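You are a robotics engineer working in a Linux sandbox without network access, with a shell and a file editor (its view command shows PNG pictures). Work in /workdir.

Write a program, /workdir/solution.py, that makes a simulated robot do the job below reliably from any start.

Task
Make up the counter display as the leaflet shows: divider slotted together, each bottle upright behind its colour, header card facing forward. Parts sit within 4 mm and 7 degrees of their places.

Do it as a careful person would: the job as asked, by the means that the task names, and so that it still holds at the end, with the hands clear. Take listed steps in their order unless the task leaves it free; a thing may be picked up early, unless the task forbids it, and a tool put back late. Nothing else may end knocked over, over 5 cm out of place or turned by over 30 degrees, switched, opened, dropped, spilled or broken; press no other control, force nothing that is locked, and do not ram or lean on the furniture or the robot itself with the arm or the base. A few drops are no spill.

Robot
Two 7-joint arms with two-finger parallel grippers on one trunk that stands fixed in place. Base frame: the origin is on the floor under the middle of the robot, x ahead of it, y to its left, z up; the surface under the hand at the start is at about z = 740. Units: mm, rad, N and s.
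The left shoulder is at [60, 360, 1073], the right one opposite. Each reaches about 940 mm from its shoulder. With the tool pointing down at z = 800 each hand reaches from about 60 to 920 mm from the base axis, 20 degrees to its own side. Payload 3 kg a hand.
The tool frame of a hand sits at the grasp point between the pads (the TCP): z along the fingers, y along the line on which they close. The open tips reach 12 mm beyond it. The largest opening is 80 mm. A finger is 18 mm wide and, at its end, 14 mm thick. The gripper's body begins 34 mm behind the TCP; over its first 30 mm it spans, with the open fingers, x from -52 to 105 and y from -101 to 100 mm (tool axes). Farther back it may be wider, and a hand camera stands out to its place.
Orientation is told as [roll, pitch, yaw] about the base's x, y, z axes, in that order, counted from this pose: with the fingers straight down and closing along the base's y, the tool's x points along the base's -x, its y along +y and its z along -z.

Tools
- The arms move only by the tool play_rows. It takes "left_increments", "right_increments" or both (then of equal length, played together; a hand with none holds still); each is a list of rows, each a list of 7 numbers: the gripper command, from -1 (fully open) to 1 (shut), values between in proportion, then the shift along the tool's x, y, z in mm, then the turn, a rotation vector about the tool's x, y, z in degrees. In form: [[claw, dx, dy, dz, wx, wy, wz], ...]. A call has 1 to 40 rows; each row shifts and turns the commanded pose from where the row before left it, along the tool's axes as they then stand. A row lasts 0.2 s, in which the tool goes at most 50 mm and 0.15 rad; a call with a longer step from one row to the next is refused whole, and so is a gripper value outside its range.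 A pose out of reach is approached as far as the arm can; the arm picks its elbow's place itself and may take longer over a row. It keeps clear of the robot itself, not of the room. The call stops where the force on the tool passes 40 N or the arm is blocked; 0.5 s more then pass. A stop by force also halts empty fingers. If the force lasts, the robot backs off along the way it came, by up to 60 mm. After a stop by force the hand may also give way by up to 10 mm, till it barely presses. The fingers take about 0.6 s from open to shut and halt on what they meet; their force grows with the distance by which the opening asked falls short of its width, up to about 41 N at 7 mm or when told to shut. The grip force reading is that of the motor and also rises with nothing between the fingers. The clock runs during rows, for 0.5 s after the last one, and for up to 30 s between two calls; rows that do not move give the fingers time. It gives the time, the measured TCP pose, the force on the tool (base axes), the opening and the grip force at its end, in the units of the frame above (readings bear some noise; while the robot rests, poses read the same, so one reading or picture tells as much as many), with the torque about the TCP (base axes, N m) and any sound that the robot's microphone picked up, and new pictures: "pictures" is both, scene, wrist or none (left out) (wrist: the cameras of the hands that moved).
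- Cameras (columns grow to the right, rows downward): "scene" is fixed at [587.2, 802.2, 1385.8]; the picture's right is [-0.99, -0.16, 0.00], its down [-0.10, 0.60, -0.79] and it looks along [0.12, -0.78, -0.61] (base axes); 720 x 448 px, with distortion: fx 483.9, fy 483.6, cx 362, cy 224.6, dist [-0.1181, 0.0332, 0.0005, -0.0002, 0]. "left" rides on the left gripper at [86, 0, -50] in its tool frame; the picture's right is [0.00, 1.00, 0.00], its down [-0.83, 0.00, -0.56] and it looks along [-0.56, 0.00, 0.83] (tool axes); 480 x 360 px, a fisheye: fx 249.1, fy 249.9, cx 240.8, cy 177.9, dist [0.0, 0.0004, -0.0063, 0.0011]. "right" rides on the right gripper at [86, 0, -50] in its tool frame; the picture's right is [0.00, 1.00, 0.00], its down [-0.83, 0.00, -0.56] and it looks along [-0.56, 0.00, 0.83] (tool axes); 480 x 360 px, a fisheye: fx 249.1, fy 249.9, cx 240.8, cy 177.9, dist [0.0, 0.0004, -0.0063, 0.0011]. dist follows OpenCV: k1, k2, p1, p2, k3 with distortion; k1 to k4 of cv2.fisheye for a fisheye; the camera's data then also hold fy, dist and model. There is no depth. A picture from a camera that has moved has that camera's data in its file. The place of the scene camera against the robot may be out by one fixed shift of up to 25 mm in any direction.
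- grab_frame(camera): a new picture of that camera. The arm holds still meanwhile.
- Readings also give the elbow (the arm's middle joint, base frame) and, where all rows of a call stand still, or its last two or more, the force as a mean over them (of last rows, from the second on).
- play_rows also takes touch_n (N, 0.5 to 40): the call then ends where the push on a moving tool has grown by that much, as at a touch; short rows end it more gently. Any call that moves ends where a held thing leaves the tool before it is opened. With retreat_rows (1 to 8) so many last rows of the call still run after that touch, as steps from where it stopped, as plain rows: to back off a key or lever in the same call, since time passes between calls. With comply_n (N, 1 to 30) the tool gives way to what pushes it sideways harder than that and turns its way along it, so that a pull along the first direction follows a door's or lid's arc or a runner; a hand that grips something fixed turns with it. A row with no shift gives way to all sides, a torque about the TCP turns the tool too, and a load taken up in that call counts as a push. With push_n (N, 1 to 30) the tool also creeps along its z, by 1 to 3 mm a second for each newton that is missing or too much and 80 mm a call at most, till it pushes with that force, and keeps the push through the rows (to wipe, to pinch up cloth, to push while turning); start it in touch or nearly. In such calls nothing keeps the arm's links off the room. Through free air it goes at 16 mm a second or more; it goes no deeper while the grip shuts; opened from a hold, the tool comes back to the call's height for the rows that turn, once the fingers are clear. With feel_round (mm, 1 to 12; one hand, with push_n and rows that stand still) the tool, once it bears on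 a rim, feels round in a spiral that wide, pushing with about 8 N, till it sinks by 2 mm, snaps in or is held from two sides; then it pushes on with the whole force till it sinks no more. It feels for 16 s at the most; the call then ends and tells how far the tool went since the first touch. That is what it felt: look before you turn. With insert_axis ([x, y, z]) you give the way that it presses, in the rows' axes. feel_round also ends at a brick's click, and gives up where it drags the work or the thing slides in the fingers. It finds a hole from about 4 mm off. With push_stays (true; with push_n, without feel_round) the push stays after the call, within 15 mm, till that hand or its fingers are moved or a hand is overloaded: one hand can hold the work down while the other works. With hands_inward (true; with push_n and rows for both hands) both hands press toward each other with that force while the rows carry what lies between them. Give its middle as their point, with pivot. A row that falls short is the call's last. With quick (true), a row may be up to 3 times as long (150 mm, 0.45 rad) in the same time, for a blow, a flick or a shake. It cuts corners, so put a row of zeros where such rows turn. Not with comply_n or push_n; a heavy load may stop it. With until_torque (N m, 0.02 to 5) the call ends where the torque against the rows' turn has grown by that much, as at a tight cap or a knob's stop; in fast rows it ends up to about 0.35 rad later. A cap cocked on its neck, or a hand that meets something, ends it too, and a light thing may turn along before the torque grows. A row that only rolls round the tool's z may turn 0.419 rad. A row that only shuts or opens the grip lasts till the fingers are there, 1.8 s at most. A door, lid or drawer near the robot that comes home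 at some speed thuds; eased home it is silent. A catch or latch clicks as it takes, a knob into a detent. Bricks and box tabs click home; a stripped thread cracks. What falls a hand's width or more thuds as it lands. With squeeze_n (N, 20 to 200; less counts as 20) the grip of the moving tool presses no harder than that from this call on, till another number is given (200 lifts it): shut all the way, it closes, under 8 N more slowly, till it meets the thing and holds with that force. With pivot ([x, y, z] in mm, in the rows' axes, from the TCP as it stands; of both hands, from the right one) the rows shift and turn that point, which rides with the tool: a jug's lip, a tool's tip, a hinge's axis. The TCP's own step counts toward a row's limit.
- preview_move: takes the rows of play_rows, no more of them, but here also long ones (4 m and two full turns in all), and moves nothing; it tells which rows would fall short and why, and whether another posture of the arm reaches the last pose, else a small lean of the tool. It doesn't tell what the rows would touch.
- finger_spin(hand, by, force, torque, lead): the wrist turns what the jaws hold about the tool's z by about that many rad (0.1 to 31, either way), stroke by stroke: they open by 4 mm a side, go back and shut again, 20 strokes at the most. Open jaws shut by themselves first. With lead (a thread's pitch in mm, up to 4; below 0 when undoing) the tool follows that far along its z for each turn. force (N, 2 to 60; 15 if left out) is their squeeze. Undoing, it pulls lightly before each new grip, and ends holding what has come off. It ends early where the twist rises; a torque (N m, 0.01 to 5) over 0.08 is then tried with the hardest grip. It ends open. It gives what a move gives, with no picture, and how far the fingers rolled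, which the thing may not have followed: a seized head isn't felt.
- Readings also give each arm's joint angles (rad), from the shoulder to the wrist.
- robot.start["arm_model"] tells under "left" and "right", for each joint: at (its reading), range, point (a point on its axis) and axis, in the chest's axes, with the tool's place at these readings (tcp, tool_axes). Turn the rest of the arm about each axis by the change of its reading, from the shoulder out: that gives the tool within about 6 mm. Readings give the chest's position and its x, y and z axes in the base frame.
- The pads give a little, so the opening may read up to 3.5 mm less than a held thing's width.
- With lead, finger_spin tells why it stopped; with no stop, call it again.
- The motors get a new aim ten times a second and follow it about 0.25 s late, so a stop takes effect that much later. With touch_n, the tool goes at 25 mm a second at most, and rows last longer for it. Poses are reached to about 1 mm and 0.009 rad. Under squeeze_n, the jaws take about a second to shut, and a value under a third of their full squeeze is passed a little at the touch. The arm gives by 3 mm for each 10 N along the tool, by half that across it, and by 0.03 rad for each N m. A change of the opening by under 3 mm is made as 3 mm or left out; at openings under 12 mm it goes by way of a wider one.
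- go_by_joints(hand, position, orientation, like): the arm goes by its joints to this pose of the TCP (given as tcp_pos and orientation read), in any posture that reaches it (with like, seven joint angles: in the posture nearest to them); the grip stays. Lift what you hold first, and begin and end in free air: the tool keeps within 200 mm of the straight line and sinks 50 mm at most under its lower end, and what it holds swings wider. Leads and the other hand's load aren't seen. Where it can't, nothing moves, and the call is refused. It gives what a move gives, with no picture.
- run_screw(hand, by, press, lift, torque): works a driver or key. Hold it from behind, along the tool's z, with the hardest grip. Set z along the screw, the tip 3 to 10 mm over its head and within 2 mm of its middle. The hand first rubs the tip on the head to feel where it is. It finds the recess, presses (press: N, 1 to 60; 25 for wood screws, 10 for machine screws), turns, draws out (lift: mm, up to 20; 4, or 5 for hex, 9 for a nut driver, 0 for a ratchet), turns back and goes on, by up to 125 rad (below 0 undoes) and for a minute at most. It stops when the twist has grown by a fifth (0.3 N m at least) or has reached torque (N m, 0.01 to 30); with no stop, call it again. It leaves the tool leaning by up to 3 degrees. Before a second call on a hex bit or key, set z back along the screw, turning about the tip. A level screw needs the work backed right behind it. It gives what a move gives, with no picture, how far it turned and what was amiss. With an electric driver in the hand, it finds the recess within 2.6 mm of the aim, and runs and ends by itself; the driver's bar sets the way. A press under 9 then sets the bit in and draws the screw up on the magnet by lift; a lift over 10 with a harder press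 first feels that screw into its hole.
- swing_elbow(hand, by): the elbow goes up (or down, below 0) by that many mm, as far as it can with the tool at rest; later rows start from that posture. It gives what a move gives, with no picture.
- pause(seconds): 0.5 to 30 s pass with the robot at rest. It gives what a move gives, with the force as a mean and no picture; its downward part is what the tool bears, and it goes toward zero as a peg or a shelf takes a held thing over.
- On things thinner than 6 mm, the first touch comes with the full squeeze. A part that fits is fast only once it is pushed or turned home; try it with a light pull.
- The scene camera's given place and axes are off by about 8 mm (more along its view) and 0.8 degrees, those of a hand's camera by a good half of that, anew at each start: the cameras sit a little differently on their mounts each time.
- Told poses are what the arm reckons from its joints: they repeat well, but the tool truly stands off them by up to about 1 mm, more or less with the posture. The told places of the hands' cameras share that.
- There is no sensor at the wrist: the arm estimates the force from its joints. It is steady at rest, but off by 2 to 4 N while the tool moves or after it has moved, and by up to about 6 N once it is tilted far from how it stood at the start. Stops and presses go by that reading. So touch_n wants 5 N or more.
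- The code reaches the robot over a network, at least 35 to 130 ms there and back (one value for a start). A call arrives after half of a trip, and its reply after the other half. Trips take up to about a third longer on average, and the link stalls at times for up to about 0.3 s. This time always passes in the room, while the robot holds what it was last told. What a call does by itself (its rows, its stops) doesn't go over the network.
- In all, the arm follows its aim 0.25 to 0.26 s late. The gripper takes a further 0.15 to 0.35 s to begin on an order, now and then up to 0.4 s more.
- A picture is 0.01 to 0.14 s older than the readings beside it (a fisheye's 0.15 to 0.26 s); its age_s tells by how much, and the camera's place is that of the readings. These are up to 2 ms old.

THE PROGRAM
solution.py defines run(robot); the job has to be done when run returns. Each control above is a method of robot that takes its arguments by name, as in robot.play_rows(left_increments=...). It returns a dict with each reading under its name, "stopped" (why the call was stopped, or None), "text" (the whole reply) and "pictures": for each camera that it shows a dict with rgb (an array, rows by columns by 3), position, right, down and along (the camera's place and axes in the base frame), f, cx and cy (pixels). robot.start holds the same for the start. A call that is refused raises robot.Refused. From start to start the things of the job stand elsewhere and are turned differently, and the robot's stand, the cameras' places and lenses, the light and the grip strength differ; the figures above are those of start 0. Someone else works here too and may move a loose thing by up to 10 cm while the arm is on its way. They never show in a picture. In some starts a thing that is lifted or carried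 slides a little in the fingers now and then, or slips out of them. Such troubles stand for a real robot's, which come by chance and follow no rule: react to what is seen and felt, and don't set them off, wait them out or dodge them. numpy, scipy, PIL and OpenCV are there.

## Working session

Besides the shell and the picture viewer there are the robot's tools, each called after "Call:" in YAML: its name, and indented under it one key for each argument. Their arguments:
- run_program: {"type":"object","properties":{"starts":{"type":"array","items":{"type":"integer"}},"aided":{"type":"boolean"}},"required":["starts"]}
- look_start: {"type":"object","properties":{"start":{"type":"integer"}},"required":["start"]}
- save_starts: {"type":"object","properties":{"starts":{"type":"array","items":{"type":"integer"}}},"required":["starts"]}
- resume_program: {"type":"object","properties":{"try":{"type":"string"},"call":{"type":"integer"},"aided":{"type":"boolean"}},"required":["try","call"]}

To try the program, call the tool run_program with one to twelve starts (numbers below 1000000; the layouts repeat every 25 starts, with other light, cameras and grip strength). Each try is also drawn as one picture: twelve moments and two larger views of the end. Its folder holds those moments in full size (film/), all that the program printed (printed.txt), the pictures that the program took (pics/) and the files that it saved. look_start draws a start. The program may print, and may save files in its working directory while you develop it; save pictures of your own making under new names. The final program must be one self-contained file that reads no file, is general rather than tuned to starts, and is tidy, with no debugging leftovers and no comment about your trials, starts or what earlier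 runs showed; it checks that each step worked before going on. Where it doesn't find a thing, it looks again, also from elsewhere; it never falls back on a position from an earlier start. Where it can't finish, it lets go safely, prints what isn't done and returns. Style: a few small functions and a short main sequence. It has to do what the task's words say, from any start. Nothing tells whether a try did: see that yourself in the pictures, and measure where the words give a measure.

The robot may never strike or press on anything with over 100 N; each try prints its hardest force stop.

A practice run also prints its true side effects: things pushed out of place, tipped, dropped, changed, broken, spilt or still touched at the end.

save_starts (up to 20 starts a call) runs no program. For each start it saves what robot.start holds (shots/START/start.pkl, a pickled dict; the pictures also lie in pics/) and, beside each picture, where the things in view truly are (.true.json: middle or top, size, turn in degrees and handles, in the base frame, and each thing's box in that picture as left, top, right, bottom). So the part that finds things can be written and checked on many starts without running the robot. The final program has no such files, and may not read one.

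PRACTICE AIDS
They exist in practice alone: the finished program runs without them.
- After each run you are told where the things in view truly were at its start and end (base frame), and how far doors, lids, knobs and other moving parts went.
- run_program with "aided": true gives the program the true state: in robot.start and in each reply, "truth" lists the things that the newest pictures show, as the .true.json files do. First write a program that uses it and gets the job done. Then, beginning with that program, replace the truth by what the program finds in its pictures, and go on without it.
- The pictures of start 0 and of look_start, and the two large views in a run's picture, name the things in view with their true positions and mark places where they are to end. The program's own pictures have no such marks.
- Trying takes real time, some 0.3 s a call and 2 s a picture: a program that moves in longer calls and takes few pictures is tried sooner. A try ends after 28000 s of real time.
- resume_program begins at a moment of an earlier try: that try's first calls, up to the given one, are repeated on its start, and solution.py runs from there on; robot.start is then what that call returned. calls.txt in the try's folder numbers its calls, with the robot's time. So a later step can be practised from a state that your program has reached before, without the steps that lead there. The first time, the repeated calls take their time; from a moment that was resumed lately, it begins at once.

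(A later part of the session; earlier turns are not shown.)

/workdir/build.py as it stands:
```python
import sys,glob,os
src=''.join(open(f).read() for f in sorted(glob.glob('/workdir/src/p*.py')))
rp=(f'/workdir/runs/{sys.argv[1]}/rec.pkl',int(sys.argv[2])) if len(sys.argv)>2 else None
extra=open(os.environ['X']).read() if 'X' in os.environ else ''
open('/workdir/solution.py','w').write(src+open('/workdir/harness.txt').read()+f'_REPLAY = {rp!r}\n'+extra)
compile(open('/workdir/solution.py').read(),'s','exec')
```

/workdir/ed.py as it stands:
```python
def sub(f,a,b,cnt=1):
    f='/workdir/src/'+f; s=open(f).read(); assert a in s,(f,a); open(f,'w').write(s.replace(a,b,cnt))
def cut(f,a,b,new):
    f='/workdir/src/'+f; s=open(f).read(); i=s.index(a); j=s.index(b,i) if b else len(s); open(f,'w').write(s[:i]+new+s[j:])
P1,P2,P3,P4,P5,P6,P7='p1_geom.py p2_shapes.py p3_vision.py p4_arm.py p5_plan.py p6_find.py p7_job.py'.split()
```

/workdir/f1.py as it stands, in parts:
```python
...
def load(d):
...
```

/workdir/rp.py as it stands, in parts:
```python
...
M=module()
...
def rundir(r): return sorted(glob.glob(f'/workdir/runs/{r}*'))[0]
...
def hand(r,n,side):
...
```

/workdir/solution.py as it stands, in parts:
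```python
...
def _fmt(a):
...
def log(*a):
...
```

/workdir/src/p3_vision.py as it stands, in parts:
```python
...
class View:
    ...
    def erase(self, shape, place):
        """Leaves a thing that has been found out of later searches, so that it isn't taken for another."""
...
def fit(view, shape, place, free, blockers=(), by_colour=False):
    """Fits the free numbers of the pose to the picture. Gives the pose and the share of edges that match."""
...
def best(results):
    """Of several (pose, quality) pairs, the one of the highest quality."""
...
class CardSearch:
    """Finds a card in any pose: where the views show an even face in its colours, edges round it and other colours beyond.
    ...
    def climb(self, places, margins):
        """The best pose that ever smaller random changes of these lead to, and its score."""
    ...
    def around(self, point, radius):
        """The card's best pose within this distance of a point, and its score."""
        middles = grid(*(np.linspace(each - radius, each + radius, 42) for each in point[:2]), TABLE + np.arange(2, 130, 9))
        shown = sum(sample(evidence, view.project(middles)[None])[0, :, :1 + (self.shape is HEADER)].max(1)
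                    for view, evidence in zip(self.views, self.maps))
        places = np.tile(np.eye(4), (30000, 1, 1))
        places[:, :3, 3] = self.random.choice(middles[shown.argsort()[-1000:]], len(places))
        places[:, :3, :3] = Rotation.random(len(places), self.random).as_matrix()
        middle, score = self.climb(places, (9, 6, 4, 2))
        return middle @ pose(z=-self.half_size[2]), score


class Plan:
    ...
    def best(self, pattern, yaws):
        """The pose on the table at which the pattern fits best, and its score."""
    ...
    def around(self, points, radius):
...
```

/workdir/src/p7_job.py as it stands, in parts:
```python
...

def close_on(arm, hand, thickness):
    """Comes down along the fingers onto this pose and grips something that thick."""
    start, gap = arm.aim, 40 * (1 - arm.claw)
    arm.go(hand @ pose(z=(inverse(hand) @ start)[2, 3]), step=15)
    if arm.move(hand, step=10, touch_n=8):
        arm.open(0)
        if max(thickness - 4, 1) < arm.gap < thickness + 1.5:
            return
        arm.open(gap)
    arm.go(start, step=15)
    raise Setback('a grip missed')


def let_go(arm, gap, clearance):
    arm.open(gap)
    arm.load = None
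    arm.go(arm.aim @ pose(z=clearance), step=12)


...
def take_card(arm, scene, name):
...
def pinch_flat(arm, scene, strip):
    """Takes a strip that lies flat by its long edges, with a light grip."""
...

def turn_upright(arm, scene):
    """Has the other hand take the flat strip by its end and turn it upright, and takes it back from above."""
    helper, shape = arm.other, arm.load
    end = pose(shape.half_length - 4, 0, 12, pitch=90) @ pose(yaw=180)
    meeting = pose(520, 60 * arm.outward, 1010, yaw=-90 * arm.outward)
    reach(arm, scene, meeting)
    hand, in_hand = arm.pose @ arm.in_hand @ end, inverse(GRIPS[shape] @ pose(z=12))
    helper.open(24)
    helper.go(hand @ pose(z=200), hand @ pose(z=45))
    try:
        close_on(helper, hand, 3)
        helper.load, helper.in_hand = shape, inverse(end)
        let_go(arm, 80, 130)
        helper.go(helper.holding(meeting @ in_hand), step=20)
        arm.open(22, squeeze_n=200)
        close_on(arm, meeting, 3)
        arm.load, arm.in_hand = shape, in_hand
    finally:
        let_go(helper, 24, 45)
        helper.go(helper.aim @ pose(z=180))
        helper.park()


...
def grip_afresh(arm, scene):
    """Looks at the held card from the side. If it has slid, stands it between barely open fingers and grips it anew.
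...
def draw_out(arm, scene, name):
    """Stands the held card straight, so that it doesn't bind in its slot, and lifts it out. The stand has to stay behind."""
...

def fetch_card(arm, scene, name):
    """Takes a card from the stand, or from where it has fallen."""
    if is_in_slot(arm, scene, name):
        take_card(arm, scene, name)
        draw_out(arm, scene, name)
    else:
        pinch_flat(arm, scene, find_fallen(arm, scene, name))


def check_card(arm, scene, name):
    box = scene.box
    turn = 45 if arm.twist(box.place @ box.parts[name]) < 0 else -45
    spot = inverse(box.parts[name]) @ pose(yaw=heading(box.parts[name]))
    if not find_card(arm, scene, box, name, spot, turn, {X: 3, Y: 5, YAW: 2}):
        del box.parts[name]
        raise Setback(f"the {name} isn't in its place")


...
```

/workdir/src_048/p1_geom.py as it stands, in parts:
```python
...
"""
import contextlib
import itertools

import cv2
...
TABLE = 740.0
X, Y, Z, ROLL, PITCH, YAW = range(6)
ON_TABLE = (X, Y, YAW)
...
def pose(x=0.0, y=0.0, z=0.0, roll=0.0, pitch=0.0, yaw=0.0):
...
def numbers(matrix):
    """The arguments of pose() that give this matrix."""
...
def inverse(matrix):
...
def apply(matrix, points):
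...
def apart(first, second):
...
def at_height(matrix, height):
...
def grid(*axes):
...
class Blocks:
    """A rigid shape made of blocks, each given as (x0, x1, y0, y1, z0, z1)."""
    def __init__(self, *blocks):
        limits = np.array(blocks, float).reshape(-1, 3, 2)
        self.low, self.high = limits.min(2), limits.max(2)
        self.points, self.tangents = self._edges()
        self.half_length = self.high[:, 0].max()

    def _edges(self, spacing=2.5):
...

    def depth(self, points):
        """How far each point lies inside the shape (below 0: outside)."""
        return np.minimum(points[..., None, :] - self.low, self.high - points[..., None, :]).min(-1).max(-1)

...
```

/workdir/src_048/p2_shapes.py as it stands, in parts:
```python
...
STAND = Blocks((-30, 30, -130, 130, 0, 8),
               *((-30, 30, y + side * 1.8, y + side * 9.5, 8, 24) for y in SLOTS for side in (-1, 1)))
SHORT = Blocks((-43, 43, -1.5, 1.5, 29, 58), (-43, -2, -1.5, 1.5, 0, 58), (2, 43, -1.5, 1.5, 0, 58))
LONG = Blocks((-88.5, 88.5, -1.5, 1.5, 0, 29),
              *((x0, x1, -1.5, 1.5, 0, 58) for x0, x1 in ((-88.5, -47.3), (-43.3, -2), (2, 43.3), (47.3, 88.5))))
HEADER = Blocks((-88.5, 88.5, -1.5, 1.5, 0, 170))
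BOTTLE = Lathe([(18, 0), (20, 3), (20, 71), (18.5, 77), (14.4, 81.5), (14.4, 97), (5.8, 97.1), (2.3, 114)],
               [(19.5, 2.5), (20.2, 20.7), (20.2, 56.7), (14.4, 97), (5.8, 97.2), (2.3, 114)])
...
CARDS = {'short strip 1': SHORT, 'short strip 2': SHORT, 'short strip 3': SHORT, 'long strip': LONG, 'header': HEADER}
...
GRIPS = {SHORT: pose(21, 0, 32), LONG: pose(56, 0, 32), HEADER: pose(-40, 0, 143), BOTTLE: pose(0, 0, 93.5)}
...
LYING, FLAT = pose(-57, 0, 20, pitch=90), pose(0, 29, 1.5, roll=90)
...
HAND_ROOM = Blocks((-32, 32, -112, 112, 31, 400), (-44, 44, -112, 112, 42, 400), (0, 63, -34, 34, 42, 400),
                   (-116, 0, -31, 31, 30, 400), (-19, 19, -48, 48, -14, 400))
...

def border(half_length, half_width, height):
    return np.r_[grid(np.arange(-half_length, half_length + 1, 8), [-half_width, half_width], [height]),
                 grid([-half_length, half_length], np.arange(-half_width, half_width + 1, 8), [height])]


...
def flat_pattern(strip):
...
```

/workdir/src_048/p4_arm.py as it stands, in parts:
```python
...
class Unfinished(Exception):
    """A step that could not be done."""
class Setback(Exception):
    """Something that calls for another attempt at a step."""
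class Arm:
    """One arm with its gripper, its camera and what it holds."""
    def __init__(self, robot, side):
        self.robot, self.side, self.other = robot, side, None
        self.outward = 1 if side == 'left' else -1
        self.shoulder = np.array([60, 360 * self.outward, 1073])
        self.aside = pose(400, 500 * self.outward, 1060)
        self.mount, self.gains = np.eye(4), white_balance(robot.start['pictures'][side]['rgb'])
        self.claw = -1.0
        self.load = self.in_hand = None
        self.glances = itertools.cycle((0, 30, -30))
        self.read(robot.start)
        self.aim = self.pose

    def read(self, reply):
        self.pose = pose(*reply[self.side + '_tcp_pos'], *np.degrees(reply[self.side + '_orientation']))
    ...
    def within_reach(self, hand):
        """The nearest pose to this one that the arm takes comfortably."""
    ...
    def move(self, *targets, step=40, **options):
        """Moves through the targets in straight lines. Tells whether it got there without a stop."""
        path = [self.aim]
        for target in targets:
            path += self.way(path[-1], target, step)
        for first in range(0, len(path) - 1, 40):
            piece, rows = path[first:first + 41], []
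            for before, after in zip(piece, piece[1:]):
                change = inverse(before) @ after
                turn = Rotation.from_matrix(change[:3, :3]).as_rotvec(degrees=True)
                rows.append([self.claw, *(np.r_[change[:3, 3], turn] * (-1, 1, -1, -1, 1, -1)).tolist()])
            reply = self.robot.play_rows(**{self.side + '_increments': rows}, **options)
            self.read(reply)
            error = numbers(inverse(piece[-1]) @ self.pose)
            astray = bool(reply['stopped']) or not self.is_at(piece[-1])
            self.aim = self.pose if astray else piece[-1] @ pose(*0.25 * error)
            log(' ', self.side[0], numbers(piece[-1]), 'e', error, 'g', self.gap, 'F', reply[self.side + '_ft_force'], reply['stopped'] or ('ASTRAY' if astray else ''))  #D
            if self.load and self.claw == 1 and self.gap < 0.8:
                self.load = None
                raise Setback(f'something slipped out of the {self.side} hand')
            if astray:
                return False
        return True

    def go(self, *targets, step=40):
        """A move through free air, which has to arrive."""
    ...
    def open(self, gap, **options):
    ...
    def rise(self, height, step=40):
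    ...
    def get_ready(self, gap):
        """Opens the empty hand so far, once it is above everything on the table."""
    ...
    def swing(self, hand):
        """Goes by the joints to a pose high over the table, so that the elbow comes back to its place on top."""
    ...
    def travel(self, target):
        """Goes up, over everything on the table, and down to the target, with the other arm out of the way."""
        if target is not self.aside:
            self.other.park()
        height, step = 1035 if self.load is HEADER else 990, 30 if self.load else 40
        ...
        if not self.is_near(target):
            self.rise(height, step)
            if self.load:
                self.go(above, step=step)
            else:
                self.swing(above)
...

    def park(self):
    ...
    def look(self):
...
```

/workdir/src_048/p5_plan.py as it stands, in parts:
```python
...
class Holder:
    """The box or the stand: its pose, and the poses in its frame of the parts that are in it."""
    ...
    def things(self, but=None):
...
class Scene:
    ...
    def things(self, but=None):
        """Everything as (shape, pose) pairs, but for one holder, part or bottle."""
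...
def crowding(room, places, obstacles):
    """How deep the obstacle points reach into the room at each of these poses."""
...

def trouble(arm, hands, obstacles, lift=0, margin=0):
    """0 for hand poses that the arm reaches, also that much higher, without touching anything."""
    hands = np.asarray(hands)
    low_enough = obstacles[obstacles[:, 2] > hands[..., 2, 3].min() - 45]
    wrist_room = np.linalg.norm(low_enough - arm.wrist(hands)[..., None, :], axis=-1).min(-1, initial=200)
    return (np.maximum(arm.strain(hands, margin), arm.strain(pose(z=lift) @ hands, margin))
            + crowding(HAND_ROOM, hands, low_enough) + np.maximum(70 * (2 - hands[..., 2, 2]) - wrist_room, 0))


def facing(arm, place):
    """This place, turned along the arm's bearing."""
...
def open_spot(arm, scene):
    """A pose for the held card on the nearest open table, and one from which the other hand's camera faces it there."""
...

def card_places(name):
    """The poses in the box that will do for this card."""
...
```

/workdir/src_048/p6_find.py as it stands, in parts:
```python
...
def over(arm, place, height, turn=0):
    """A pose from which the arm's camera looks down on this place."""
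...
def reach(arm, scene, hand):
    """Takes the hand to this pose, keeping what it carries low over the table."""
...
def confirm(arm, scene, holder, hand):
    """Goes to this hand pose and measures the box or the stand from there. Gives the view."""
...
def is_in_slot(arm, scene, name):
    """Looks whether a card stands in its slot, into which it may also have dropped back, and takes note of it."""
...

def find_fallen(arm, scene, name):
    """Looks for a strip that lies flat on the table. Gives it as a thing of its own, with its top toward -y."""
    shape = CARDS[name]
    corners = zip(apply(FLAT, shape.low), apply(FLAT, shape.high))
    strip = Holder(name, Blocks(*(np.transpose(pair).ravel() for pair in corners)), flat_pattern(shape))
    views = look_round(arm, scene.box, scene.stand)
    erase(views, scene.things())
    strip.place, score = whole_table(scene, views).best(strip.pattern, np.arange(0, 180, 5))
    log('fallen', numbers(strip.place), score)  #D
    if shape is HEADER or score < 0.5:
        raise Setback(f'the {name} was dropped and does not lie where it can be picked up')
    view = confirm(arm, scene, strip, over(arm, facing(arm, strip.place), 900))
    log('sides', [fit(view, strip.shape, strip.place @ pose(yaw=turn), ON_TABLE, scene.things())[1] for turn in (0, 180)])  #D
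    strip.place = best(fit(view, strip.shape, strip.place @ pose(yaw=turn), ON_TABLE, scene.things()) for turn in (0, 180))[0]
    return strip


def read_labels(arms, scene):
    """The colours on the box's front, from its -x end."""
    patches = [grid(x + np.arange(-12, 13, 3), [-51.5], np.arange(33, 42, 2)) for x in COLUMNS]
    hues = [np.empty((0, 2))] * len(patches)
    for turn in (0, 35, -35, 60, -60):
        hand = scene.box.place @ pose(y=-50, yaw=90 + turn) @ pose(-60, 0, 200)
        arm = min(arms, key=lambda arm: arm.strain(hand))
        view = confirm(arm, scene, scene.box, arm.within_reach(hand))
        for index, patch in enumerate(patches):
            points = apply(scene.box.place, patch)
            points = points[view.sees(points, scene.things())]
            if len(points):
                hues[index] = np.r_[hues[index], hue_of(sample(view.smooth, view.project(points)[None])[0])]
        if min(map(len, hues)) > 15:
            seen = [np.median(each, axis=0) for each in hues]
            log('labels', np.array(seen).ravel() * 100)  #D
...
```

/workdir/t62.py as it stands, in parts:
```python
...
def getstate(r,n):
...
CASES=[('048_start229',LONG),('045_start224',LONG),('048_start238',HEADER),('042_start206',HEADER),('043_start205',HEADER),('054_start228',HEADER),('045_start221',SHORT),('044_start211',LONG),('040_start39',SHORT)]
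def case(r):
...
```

View /workdir/v/a.png

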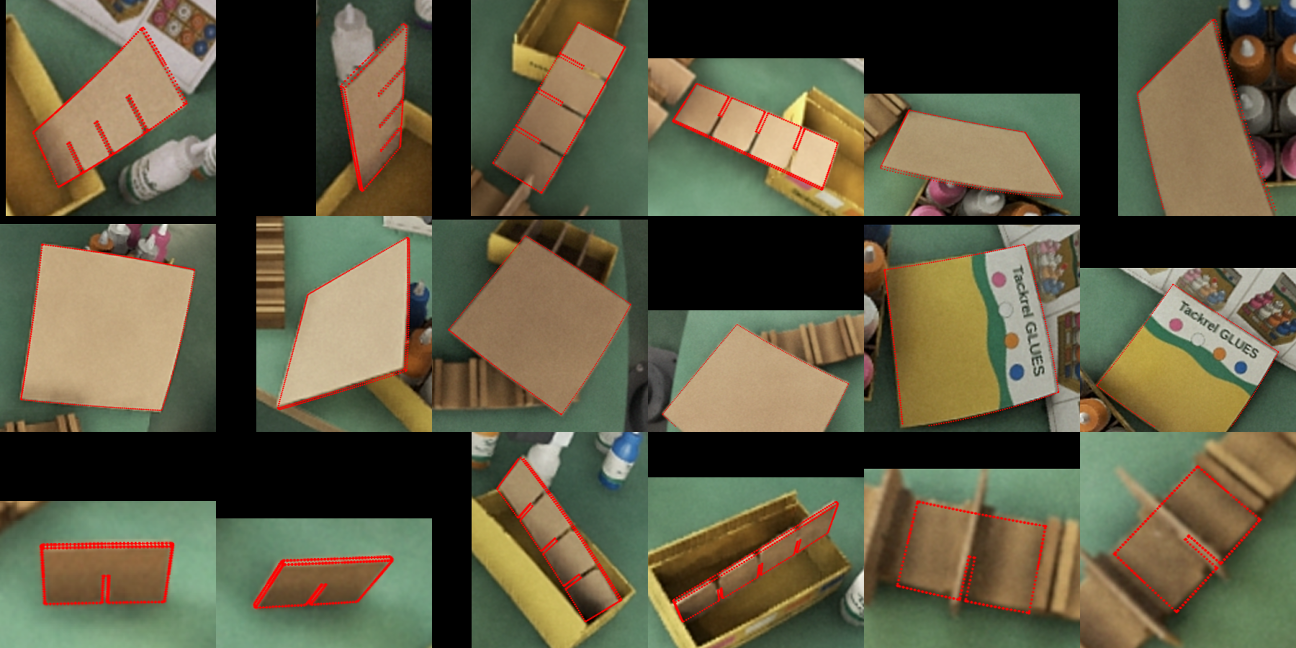

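```bash
cd /workdir && cp -r src src_055 && cat > e.py <<'EOF'
from ed import *
sub(P1,"import contextlib\n","import contextlib\nimport functools\n")
sub(P1,'''    def depth(self, points):
        """How far each point''','''    def filling(self, spacing=7):
        """Points all through the shape."""
        return np.concatenate([grid(*(np.linspace(a, b, int((b - a) / spacing) + 2) for a, b in zip(low, high)))
                               for low, high in zip(self.low, self.high)])

    def depth(self, points):
        """How far each point''')
sub(P1,"        self.half_length = self.high[:, 0].max()\n","        self.half_length, _, self.height = self.high.max(0)\n")
sub(P2,'''def border(half_length''','''@functools.cache
def close_room(gap, inner):
    """The least room that a hand needs at this opening, but for a space of the inner width between its fingers."""
    fingers = [(-width, width, side * inner / 2, side * (gap / 2 + thick), low, 34) for side in (-1, 1)
               for width, thick, low in ((11, 16, -13), (13, 23, 8), (14, 31, 16))]
    return Blocks((-30, 30, -104, 104, 32, 250), (-42, 42, -104, 104, 44, 250), (-112, 58, -31, 31, 32, 250), *fingers)


def border(half_length''')
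sub(P4,"        self.aim = self.pose\n\n    def read","        self.aim = self.last_held = self.pose\n\n    def read")
sub(P4,"            if self.load and self.claw == 1 and self.gap < 0.8:","""            if self.load:
                self.last_held = self.other.last_held = self.pose
            if self.load and self.claw == 1 and self.gap < 0.8:""")
sub(P5,"def trouble(arm, hands, obstacles, lift=0, margin=0):","def trouble(arm, hands, obstacles, lift=0, margin=0, room=HAND_ROOM):")
sub(P5,"hands[..., 2, 3].min() - 45]","hands[..., 2, 3].min() - 60]")
sub(P5,"+ crowding(HAND_ROOM, hands, low_enough)","+ crowding(room, hands, low_enough)")
sub(P5,'''def card_places(name):''','''def holds(shape):
    """Where a card can be gripped, as (pose with z pointing out of it, its size from there, the thickness gripped).

    A strip is gripped over any edge, or from a face across its width; the header only over its top edge.
    """
    half, middle = shape.half_length, pose(z=shape.height / 2)
    if shape is HEADER:
        return [(pose(x, 0, shape.height), shape.height, 3) for x in (-40, -20, -60, 0, 20, 40, 60)]
    sides = [(pose(pitch=pitch), half, 29, 3) for pitch in (0, 180)] + [(pose(pitch=pitch), 24, half, 3) for pitch in (90, -90)]
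    sides += [(pose(roll=roll), half, 1.5, 58) for roll in (90, -90)]
    return [(middle @ turn @ pose(share * along, 0, out, yaw=yaw), 2 * out, thickness) for turn, along, out, thickness in sides
            for share in (0.2, -0.2, 0.5, -0.5, 0.8, -0.8) for yaw in (0, 180)]


def hook(hold, size, thickness, depth, roll, pitch):
    """The opening and the hand poses that put a finger under a card's edge and raise the card into line with the hand."""
    gap = min(thickness + 13 + 8 * round((1.3 * depth + 3) * np.tan(np.radians(abs(roll))) / 8), 80)
    aside, far_edge = np.sign(roll) * (gap - thickness - 6) / 2, hold @ pose(z=-size)
    angles = np.linspace(0, roll - np.degrees(np.arcsin(aside / size)), 7) if roll else [0]
    return gap, np.array([far_edge @ pose(roll=angle) @ pose(z=size) @ pose(roll=roll - angle)
                          @ pose(0, -aside, 12 - depth, pitch=pitch) for angle in angles])


def loose_grip(arm, scene, shape, place):
    """The best way to take a card that leans or lies on something: the opening, the hand's way, its hold and the thickness."""
    obstacles = np.concatenate([scene.obstacles(), *(apply(at, each.filling()) for each, at in scene.things() if each is not BOTTLE)])
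    card, options = apply(place, shape.filling(4)), []
    for (hold, size, thickness), depth in itertools.product(holds(shape), (22, 14, 8)):
        for roll, pitch in grid(np.arange(-70, 71, 10) if thickness == 3 else [0], np.arange(-45, 46, 15)):
            up, r, p = (place @ hold)[2, :3], np.radians(roll), np.radians(pitch)
            upright = up[0] * np.sin(p) + (up[2] * np.cos(r) - up[1] * np.sin(r)) * np.cos(p)
            if upright > 0.65 and roll * up[1] <= 0:
                drawback = (roll / 40) ** 2 + (pitch / 50) ** 2 + 3 * (1 - upright) + 20 / depth + abs(hold[0, 3] - GRIPS[shape][0, 3] * (shape is HEADER)) / 150
                options.append((drawback, hold, size, thickness, depth, roll, pitch))
    for drawback, hold, size, thickness, depth, roll, pitch in sorted(options, key=lambda option: option[0]):
        gap, way = hook(place @ hold, size, thickness, depth, roll, pitch)
        room = close_room(gap, 0)
        if (apply(way[0], room.points)[:, 2].min() > TABLE and crowding(close_room(gap, gap - 2), way[0], card) == 0
                and trouble(arm, way[[0, -1]], obstacles, 60, room=room).max() == 0):
            log('loose grip', drawback, numbers(hold), thickness, gap, depth, roll, pitch, 'of', len(options))  #D
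            return gap, way, hold @ pose(z=12 - depth, pitch=pitch), thickness
    raise Unfinished('a card was dropped where the hand has no grip on it')


def card_places(name):''')
EOF
python e.py && cat > t64.py <<'EOF'
from t62 import *
class R: 
    start=None
def fake(side):
    a=Arm.__new__(Arm); a.side=side; a.outward=1 if side=='left' else -1; a.shoulder=np.array([60,360*a.outward,1073]); return a
M.log=lambda *a: print('  ',' '.join(M._fmt(v) for v in a))
if os.path.exists('poses64.pkl'): poses=pickle.load(open('poses64.pkl','rb'))
else:
  poses={}
  for r,sh in CASES:
    n,sc,vs=case(r)
    erase(vs,[t for t in sc.things() if t[0] in (STAND,SHORT,LONG)])
    k=max(int(l.split()[0]) for l in open(rundir(r)+'/log.txt') if int(l.split()[0])<n and ('slipped out of the left' in l or 'held up' in l or "isn't in its" in l))
    poses[r]=n,CardSearch(vs,sh).around(hand(r,k,'left')[0][:3,3],240)[0]
  pickle.dump(poses,open('poses64.pkl','wb'))
for r,sh in CASES:
    n,P=poses[r]; sc=getstate(r,n-1); t=time.time()
    print(r,'corner heights (bl br tr tl)',np.round(apply(P,[(-sh.half_length,0,0),(sh.half_length,0,0),(sh.half_length,0,sh.height),(-sh.half_length,0,sh.height)])[:,2]-TABLE),'front up',round(-P[2,1],2))
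    for turn in (0,90,180,270) if sh is HEADER else (0,):
        Q=P@pose(z=sh.height/2,pitch=turn)@pose(z=-sh.height/2)
        try: g,w,h,th=loose_grip(fake('left'),sc,sh,Q); print('    ',turn,np.round(numbers(w[0])),round(time.time()-t,1))
        except Unfinished as e: print('    ',turn,e,round(time.time()-t,1))
EOF
python t64.py
```

```text
048_start229 corner heights (bl br tr tl) [180.   3.   4. 181.] front up 0.0
   loose grip 1.50 [-88.5 0.0 33.8 0.0 -90.0 0.0] 3 16 22 0.00 0.00 of 1764
     0 [ 604.  -99.  911.   -0.   -0. -135.] 0.1
045_start224 corner heights (bl br tr tl) [ 1. 65. 68.  4.] front up 0.93
   loose grip 1.14 [17.7 -1.5 29.0 -90.0 0.0 180.0] 58 71 22 0.00 -15.00 of 2592
     0 [676. 103. 773.  -3.   6.  77.] 0.2
048_start238 corner heights (bl br tr tl) [ -0.   0. 126. 126.] front up -0.67
   loose grip 1.51 [-60.0 0.0 170.0 0.0 0.0 0.0] 3 24 22 -20.00 0.00 of 1008
     0 [702.  82. 860.  22.  -0. -73.] 0.1
     90 a card was dropped where the hand has no grip on it 1.3
     180 a card was dropped where the hand has no grip on it 1.3
   loose grip 3.52 [60.0 0.0 170.0 0.0 0.0 0.0] 3 32 22 -30.00 30.00 of 294
     270 [ 709.   95.  851.   42.  -28. -134.] 1.4
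042_start206 corner heights (bl br tr tl) [130. 129.  -0.   0.] front up -0.65
     0 a card was dropped where the hand has no grip on it 0.0
   loose grip 3.52 [60.0 0.0 170.0 0.0 0.0 0.0] 3 32 22 -30.00 30.00 of 294
     90 [601.  67. 854.  40. -30. -44.] 0.1
   loose grip 1.52 [-40.0 0.0 170.0 0.0 0.0 0.0] 3 32 22 -30.00 0.00 of 1050
     180 [632.  69. 862.  10.  -0.  16.] 0.1
   loose grip 3.53 [-40.0 0.0 170.0 0.0 0.0 0.0] 3 56 22 -50.00 -15.00 of 294
     270 [723. 118. 840.  31.  38.  94.] 0.3
043_start205 corner heights (bl br tr tl) [22. 27. 66. 61.] front up -0.97
   loose grip 3.42 [-60.0 0.0 170.0 0.0 0.0 0.0] 3 72 22 -60.00 0.00 of 588
     0 [590.  55. 801.  17.  -2. -25.] 0.8
   loose grip 4.20 [-40.0 0.0 170.0 0.0 0.0 0.0] 3 80 22 -70.00 -15.00 of 378
     90 [693.  19. 797.  18.  -1.  60.] 1.5
     180 a card was dropped where the hand has no grip on it 2.0
   loose grip 3.94 [0.0 0.0 170.0 0.0 0.0 0.0] 3 72 22 -60.00 15.00 of 315
     270 [ 619.   98.  789.   31.   -0. -108.] 2.1
054_start228 corner heights (bl br tr tl) [-0. -2. 26. 28.] front up 0.99
     0 a card was dropped where the hand has no grip on it 1.9
     90 a card was dropped where the hand has no grip on it 2.2
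     180 a card was dropped where the hand has no grip on it 2.3
   loose grip 6.31 [40.0 0.0 170.0 0.0 0.0 0.0] 3 56 8 70.00 0.00 of 378
     270 [753.  60. 772. -19. -10.  -7.] 2.5
045_start221 corner heights (bl br tr tl) [ 1. -0. 58. 59.] front up -0.01
   loose grip 0.97 [8.6 0.0 58.0 0.0 0.0 0.0] 3 16 22 0.00 0.00 of 1692
     0 [698. 195. 789.   0.   1. -58.] 0.1
044_start211 corner heights (bl br tr tl) [ 65. 104.  48.   8.] front up 0.04
   loose grip 1.10 [-17.7 0.0 -0.0 180.0 0.0 180.0] 3 16 22 0.00 0.00 of 1620
     0 [614.  88. 811.  -2.  13. 147.] 0.1
040_start39 corner heights (bl br tr tl) [ 2.  5. 11.  9.] front up 0.99
     0 a card was dropped where the hand has no grip on it 1.1/workdir/t64.py:21: UserWarning: Gimbal lock detected. Setting third angle to zero since it is not possible to uniquely determine all angles.
  try: g,w,h,th=loose_grip(fake('left'),sc,sh,Q); print('    ',turn,np.round(numbers(w[0])),round(time.time()-t,1))
```

```bash
cd /workdir && cat > e.py <<'EOF'
from ed import *
cut(P6,"def find_fallen(arm","def read_labels",'''def find_fallen(arm, scene, name):
    """Looks from all round for a card that has been dropped, first from high up and then from nearer. Gives its pose."""
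    shape, middle, glance = CARDS[name], arm.last_held, next(arm.glances)
    arm.get_ready(80)
    for height, radius in ((1080, 240), (1000 if shape is HEADER else 960, 60)):
        views = []
        for turn in range(-140, 141, 70):
            arm.travel(arm.within_reach(facing(arm, at_height(middle, height)) @ pose(yaw=turn + glance - 45) @ pose(-70)))
            views.append(arm.look())
        erase(views, [thing for thing in scene.things() if thing[0] in (STAND, SHORT, LONG)])
        middle, score = CardSearch(views, shape).around(middle[:3, 3], radius)
        log('fallen', numbers(middle), score)  #D
    if score < 0.3:
        raise Setback(f'the {name} was dropped and is not in sight')
    if shape is HEADER and middle[2, 1] > 0:
        middle = max((middle @ pose(pitch=turn) for turn in (0, 90, 180, 270)), key=lambda turned: turned[2, 2])
    return middle @ pose(z=-shape.height / 2)


def measure_flat(arm, scene, name, place):
    """Measures a strip that lies flat near this pose. Gives it as a thing of its own, with its top toward -y."""
    shape = CARDS[name]
    corners = zip(apply(FLAT, shape.low), apply(FLAT, shape.high))
    strip = Holder(name, Blocks(*(np.transpose(pair).ravel() for pair in corners)), flat_pattern(shape))
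    strip.place = pose(*apply(place, (0, 0, 29))[:2], TABLE, yaw=numbers(place)[YAW])
    view = confirm(arm, scene, strip, over(arm, facing(arm, strip.place), 900))
    log('sides', [fit(view, strip.shape, strip.place @ pose(yaw=turn), ON_TABLE, scene.things())[1] for turn in (0, 180)])  #D
    strip.place = best(fit(view, strip.shape, strip.place @ pose(yaw=turn), ON_TABLE, scene.things()) for turn in (0, 180))[0]
    return strip


''')
sub(P3,'''        """The card's best pose within this distance of a point, and its score."""''','''        """The best pose within this distance of a point, and its score."""''')
sub(P3,'''        middle, score = self.climb(places, (9, 6, 4, 2))
        return middle @ pose(z=-self.half_size[2]), score
''','''        return self.climb(places, (9, 6, 4, 2))
''')
cut(P7,"def close_on(","def let_go",'''def close_on(arm, hand, thickness, onward=()):
    """Comes down along the fingers onto this pose, goes on to any further ones and grips something that thick.

    A strip is squeezed lightly across its width.
    """
    start, gap = arm.aim, 40 * (1 - arm.claw)
    arm.go(hand @ pose(z=(inverse(hand) @ start)[2, 3]), step=15)
    if arm.move(hand, *onward, step=10, touch_n=8):
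        arm.open(0, squeeze_n=20 if thickness > 50 else 200)
        if max(thickness - 4, 1) < arm.gap < thickness + 1.5:
            return
        arm.open(gap)
    arm.go(arm.aim @ inverse(hand) @ start, step=15)
    raise Setback('a grip missed')


''')
sub(P7,"        arm.open(22, squeeze_n=200)\n","        arm.open(22)\n")
sub(P7,'''def turn_upright(arm''','''def take_loose(arm, scene, shape, place):
    """Takes a card that leans or lies on something."""
    gap, way, hold, thickness = loose_grip(arm, scene, shape, place)
    arm.open(gap)
    arm.travel(way[0] @ pose(z=50))
    close_on(arm, way[0], thickness, way[1:])
    arm.load, arm.in_hand = shape, inverse(hold)
    arm.move(pose(z=40) @ arm.aim, step=8, touch_n=10)


def lay_flat(arm, scene):
    """Stands the held strip on open table and tips it over."""
    hanging = apply(arm.in_hand, arm.load.points)
    height = max(-hanging[:, 2].min(), 12)
    hand = open_spot(arm, scene)[0] @ pose(-hanging[:, 0].mean(), -height / 2, height)
    reach(arm, scene, pose(z=25) @ hand)
    arm.move(pose(z=-10) @ hand, step=4, touch_n=5)
    let_go(arm, arm.gap + 20, 2)
    arm.go(arm.aim @ pose(y=20 + height / 5), arm.aim @ pose(y=30 + height / 5, z=50), step=8)


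def turn_upright(arm''')
cut(P7,"def fetch_card(","def check_card",'''def pick_up(arm, scene, name):
    """Takes up a card that was dropped. A strip that doesn't lie flat on the table is first laid so."""
    shape, place = CARDS[name], find_fallen(arm, scene, name)
    if shape is not HEADER and apply(place, shape.points)[:, 2].max() < TABLE + 9:
        return pinch_flat(arm, scene, measure_flat(arm, scene, name, place))
    take_loose(arm, scene, shape, place)
    if shape is HEADER:
        grip_afresh(arm, scene)
    else:
        lay_flat(arm, scene)
        raise Setback(f'the {name} had to be laid flat')


def fetch_card(arm, scene, name):
    """Takes a card from the stand, or from where it has fallen."""
    if is_in_slot(arm, scene, name):
        take_card(arm, scene, name)
        draw_out(arm, scene, name)
    else:
        pick_up(arm, scene, name)


''')
EOF
python e.py; W=150 ./lg 048_start229 95 125 all | head -40; W=150 ./lg 048_start238 530 550 all | head -30
```

```text
95   l swing [564.6 258.9 990.0 0.1 0.0 -68.5] e [0.4 -0.1 0.0 -0.2 0.0 0.1] 
96   l [564.6 258.9 815.0 0.1 0.0 -68.5] e [-0.7 -0.1 -0.4 -0.1 0.0 0.1] g 22.30 F (0.60 0.10 1.70) 
98 confirm stand [493.2 291.2 -68.5] moved [-0.2 0.2 0.0] 0.87
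99   l [564.7 259.1 814.9 0.1 0.0 -68.5] e [-0.1 0.1 -0.0 -0.1 0.0 0.1] g 22.30 F (0.20 -0.10 0.40) 
100   l [564.8 259.2 780.0 0.1 -0.0 -68.5] e [-0.6 0.8 -0.4 -0.2 0.0 0.1] g 22.30 F (0.70 -0.20 1.30) 
101   l [564.9 259.4 779.9 0.1 -0.0 -68.5] e [-0.6 0.8 -0.2 0.1 0.2 -0.2] g 2.90 F (0.70 -0.20 0.30) 
102   l [564.6 259.8 804.7 -0.0 0.2 -68.5] e [-0.1 1.1 -0.6 0.2 0.0 -0.2] g 2.90 F (0.80 0.90 -3.00) 
104 drawn 0.86 0.25
105   l [660.6 -94.7 971.7 0.0 0.2 46.4] e [-1.3 0.7 5.9 -0.2 -0.1 -0.2] g 0.00 F (-0.10 0.80 0.90) stopped in row 24 (left hand): the held thing left
105 SETBACK something slipped out of the left hand
106   l [659.2 -95.2 990.0 -0.2 0.1 46.2] e [0.2 0.4 -0.6 0.1 0.0 -0.1] g 0.00 F (1.50 0.20 0.60) 
107   l [659.2 -95.1 989.9 -0.2 0.1 46.2] e [0.2 0.3 -0.4 -0.1 0.0 -0.0] g 80.00 F (1.50 -0.10 1.00) 
108   l swing [534.0 296.5 990.0 0.0 0.0 -23.5] e [-0.2 0.6 0.0 -0.3 -0.1 0.1] 
109   l [534.0 296.5 940.0 0.0 0.0 -23.5] e [-0.5 -0.8 0.6 0.3 0.2 0.1] g 80.00 F (-0.90 -1.00 1.10) 
111 confirm stand [494.9 291.5 -68.4] moved [0.3 1.7 0.2] 0.92
111 find_card long strip [7.9 55.2 8.0 -1.3 0.0 0.0] 0.16
112   l [533.9 296.4 990.0 0.1 0.0 -23.5] e [-0.2 -0.3 -0.7 0.2 0.2 0.1] g 80.00 F (0.50 0.80 0.00) 
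113   l swing [535.7 296.9 990.0 0.0 0.0 -3.4] e [0.1 0.3 -0.5 -0.2 0.1 0.1] 
114   l [535.7 296.9 940.0 0.0 0.0 -3.4] e [-0.1 0.6 0.8 0.2 -0.2 0.0] g 80.00 F (-0.10 0.60 2.60) 
116 confirm stand [494.4 291.7 -68.3] moved [-0.4 -0.4 0.1] 0.87
116 find_card long strip [17.1 54.8 8.0 -3.5 0.0 -0.0] 0.19
117   l [535.7 297.1 990.0 0.0 -0.0 -3.3] e [-0.5 -0.1 -0.5 0.2 -0.1 0.0] g 80.00 F (1.10 0.60 0.70) 
118   l swing [535.2 297.2 990.0 0.0 0.0 -43.3] e [0.0 -0.1 -0.4 0.2 -0.1 -0.2] 
119   l [535.2 297.2 940.0 0.0 0.0 -43.3] e [-0.8 0.1 0.0 -0.3 0.1 0.2] g 80.00 F (-0.60 -0.70 1.40) 
121 confirm stand [494.7 291.3 -68.3] moved [0.4 0.2 -0.0] 0.87
121 find_card long strip [8.0 54.8 8.0 -0.2 0.0 -0.0] 0.22
122   l [535.1 297.3 990.0 -0.1 0.0 -43.2] e [0.3 -0.1 0.4 -0.2 0.1 0.2] g 80.00 F (1.20 0.80 0.60) 
123   l swing [480.0 330.0 1080.0 0.0 0.0 30.0] e [0.0 -0.1 0.3 -0.0 -0.3 0.0] 
530   r swing [400.0 -500.0 1060.0 0.0 0.0 0.0] e [0.1 -0.3 0.1 0.1 -0.1 0.0] 
531   l swing [796.7 271.5 1030.0 0.0 0.0 -58.0] e [0.5 -0.1 -1.0 -0.0 -0.1 -0.2] 
533 confirm stand [679.8 195.9 -102.7] moved [-0.1 -2.0 0.2] 0.95
533 find_card header [-79.8 110.1 5.1 -0.2 -3.3 0.0] 0.72
534   l [796.8 271.0 1029.0 0.0 -0.1 -58.2] e [-0.6 0.0 1.0 0.0 -0.0 0.1] g 22.10 F (2.10 -0.80 1.40) 
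535   l swing [816.5 298.3 990.0 -0.2 -3.3 -102.7] e [-0.3 0.4 0.2 -0.1 -0.2 -0.1] 
536   l [816.5 298.3 920.5 -0.2 -3.3 -102.7] e [0.1 0.5 -0.1 0.1 -0.0 0.1] g 22.10 F (0.80 0.00 1.70) 
538 confirm stand [680.4 195.8 -102.8] moved [-0.1 0.6 -0.1] 0.95
539   l [817.3 298.0 920.5 -0.2 -3.3 -102.8] e [0.1 -0.5 -0.3 0.1 -0.0 0.2] g 22.10 F (1.00 0.00 1.20) 
540   l [816.7 296.1 885.6 -0.2 -3.3 -102.8] e [-0.5 -0.4 0.5 0.1 -0.0 0.2] g 22.10 F (1.70 -0.20 0.90) 
541   l [816.7 296.2 885.7 -0.2 -3.3 -102.8] e [-0.4 -0.5 0.1 0.1 -0.0 0.1] g 3.00 F (1.70 -0.10 0.90) 
542   l [816.4 296.8 910.8 0.0 -3.3 -102.8] e [0.2 -0.0 -0.5 -0.1 0.0 0.2] g 3.00 F (2.00 0.00 -0.80) 
544 drawn 0.97 0.60
545   l [752.4 23.1 1012.3 -0.0 -0.0 -88.7] e [0.1 -0.6 -0.3 0.1 0.4 -0.1] g 0.00 F (2.10 0.60 -0.40) stopped in row 19 (left hand): the held thing le
545 SETBACK something slipped out of the left hand
546   l [751.8 23.0 1012.0 0.1 0.4 -88.8] e [0.2 -0.1 0.1 -0.1 -0.1 -0.1] g 79.90 F (1.30 -0.40 -0.30) 
547   l swing [795.3 272.1 1030.0 0.0 0.0 -57.9] e [-1.5 0.7 -0.1 0.0 0.0 0.3] 
549 confirm stand [679.8 196.2 -102.8] moved [-0.2 -0.7 0.0] 0.94
549 find_card header [-81.4 111.6 5.0 -1.6 -3.3 0.0] 0.19
550   l swing [794.7 272.5 1030.0 0.0 0.0 -37.8] e [0.1 -0.3 -0.4 0.1 0.1 0.2] 
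```

```bash
cd /workdir && X=xc.txt python build.py 048_start229 105; ls -d runs/048_start229*
```

```text
runs/048_start229
```

Call:
resume_program:
  try: "048_start229"
  call: 105

```text
start 229: the program ran to its end; ended at 703 s after 332 calls; force stops 0; side effects: none; picture: runs/056_start229/film.png
truly, at the start (base frame, mm): counter box middle [605.0, -41.0, 771.0], turned 46.0 degrees; long divider strip middle [543.0, 309.0, 777.0], turned -69.0 degrees; short divider strip middle [390.0, 249.0, 777.0], turned -69.0 degrees; short divider strip middle [441.0, 269.0, 777.0], turned -69.0 degrees; short divider strip middle [492.0, 289.0, 777.0], turned -69.0 degrees; header card middle [593.0, 329.0, 833.0], turned -69.0 degrees; blue display bottle middle [461.0, -109.0, 797.0], turned -119.0 degrees; white display bottle middle [428.0, -226.0, 797.0], turned -87.0 degrees; pink display bottle middle [421.0, -295.0, 797.0], turned -119.0 degrees; orange display bottle middle [500.0, -200.0, 797.0], turned -114.0 degrees; blue display bottle middle [500.0, -402.0, 797.0], turned -100.0 degrees; white display bottle middle [620.0, -204.0, 797.0], turned -118.0 degrees; orange display bottle middle [679.0, -297.0, 797.0], turned -113.0 degrees; pink display bottle middle [666.0, -390.0, 797.0], turned 55.0 degrees; purple display bottle middle [525.0, -282.0, 797.0], turned -67.0 degrees; strip stand middle [492.0, 289.0, 752.0], turned -69.0 degrees
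truly, at the end (base frame, mm): counter box middle [608.0, -38.0, 771.0], turned 50.0 degrees; long divider strip middle [611.0, -40.0, 773.0], turned 49.0 degrees; short divider strip middle [611.0, -40.0, 773.0], turned 139.0 degrees; short divider strip middle [581.0, -74.0, 773.0], turned -41.0 degrees; short divider strip middle [640.0, -5.0, 773.0], turned 139.0 degrees; header card middle [574.0, -7.0, 829.0], turned 50.0 degrees; blue display bottle middle [461.0, -109.0, 797.0], turned -119.0 degrees; white display bottle middle [428.0, -226.0, 797.0], turned -87.0 degrees; pink display bottle middle [421.0, -295.0, 797.0], turned -119.0 degrees; orange display bottle middle [500.0, -200.0, 797.0], turned -114.0 degrees; blue display bottle middle [500.0, -402.0, 797.0], turned -100.0 degrees; white display bottle middle [620.0, -204.0, 797.0], turned -118.0 degrees; orange display bottle middle [679.0, -297.0, 797.0], turned -113.0 degrees; pink display bottle middle [666.0, -390.0, 797.0], turned 55.0 degrees; purple display bottle middle [525.0, -282.0, 797.0], turned -67.0 degrees; strip stand middle [499.0, 292.0, 752.0], turned -68.0 degrees
solution.py:1526: UserWarning: Gimbal lock detected. Setting third angle to zero since it is not possible to uniquely determine all angles.
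  gap, way, hold, thickness = loose_grip(arm, scene, shape, place)
solution.py:700: UserWarning: Gimbal lock detected. Setting third angle to zero since it is not possible to uniquely determine all angles.
  if not self.move(*targets, step=step):
Not in the display: 8 of the bottles.
```

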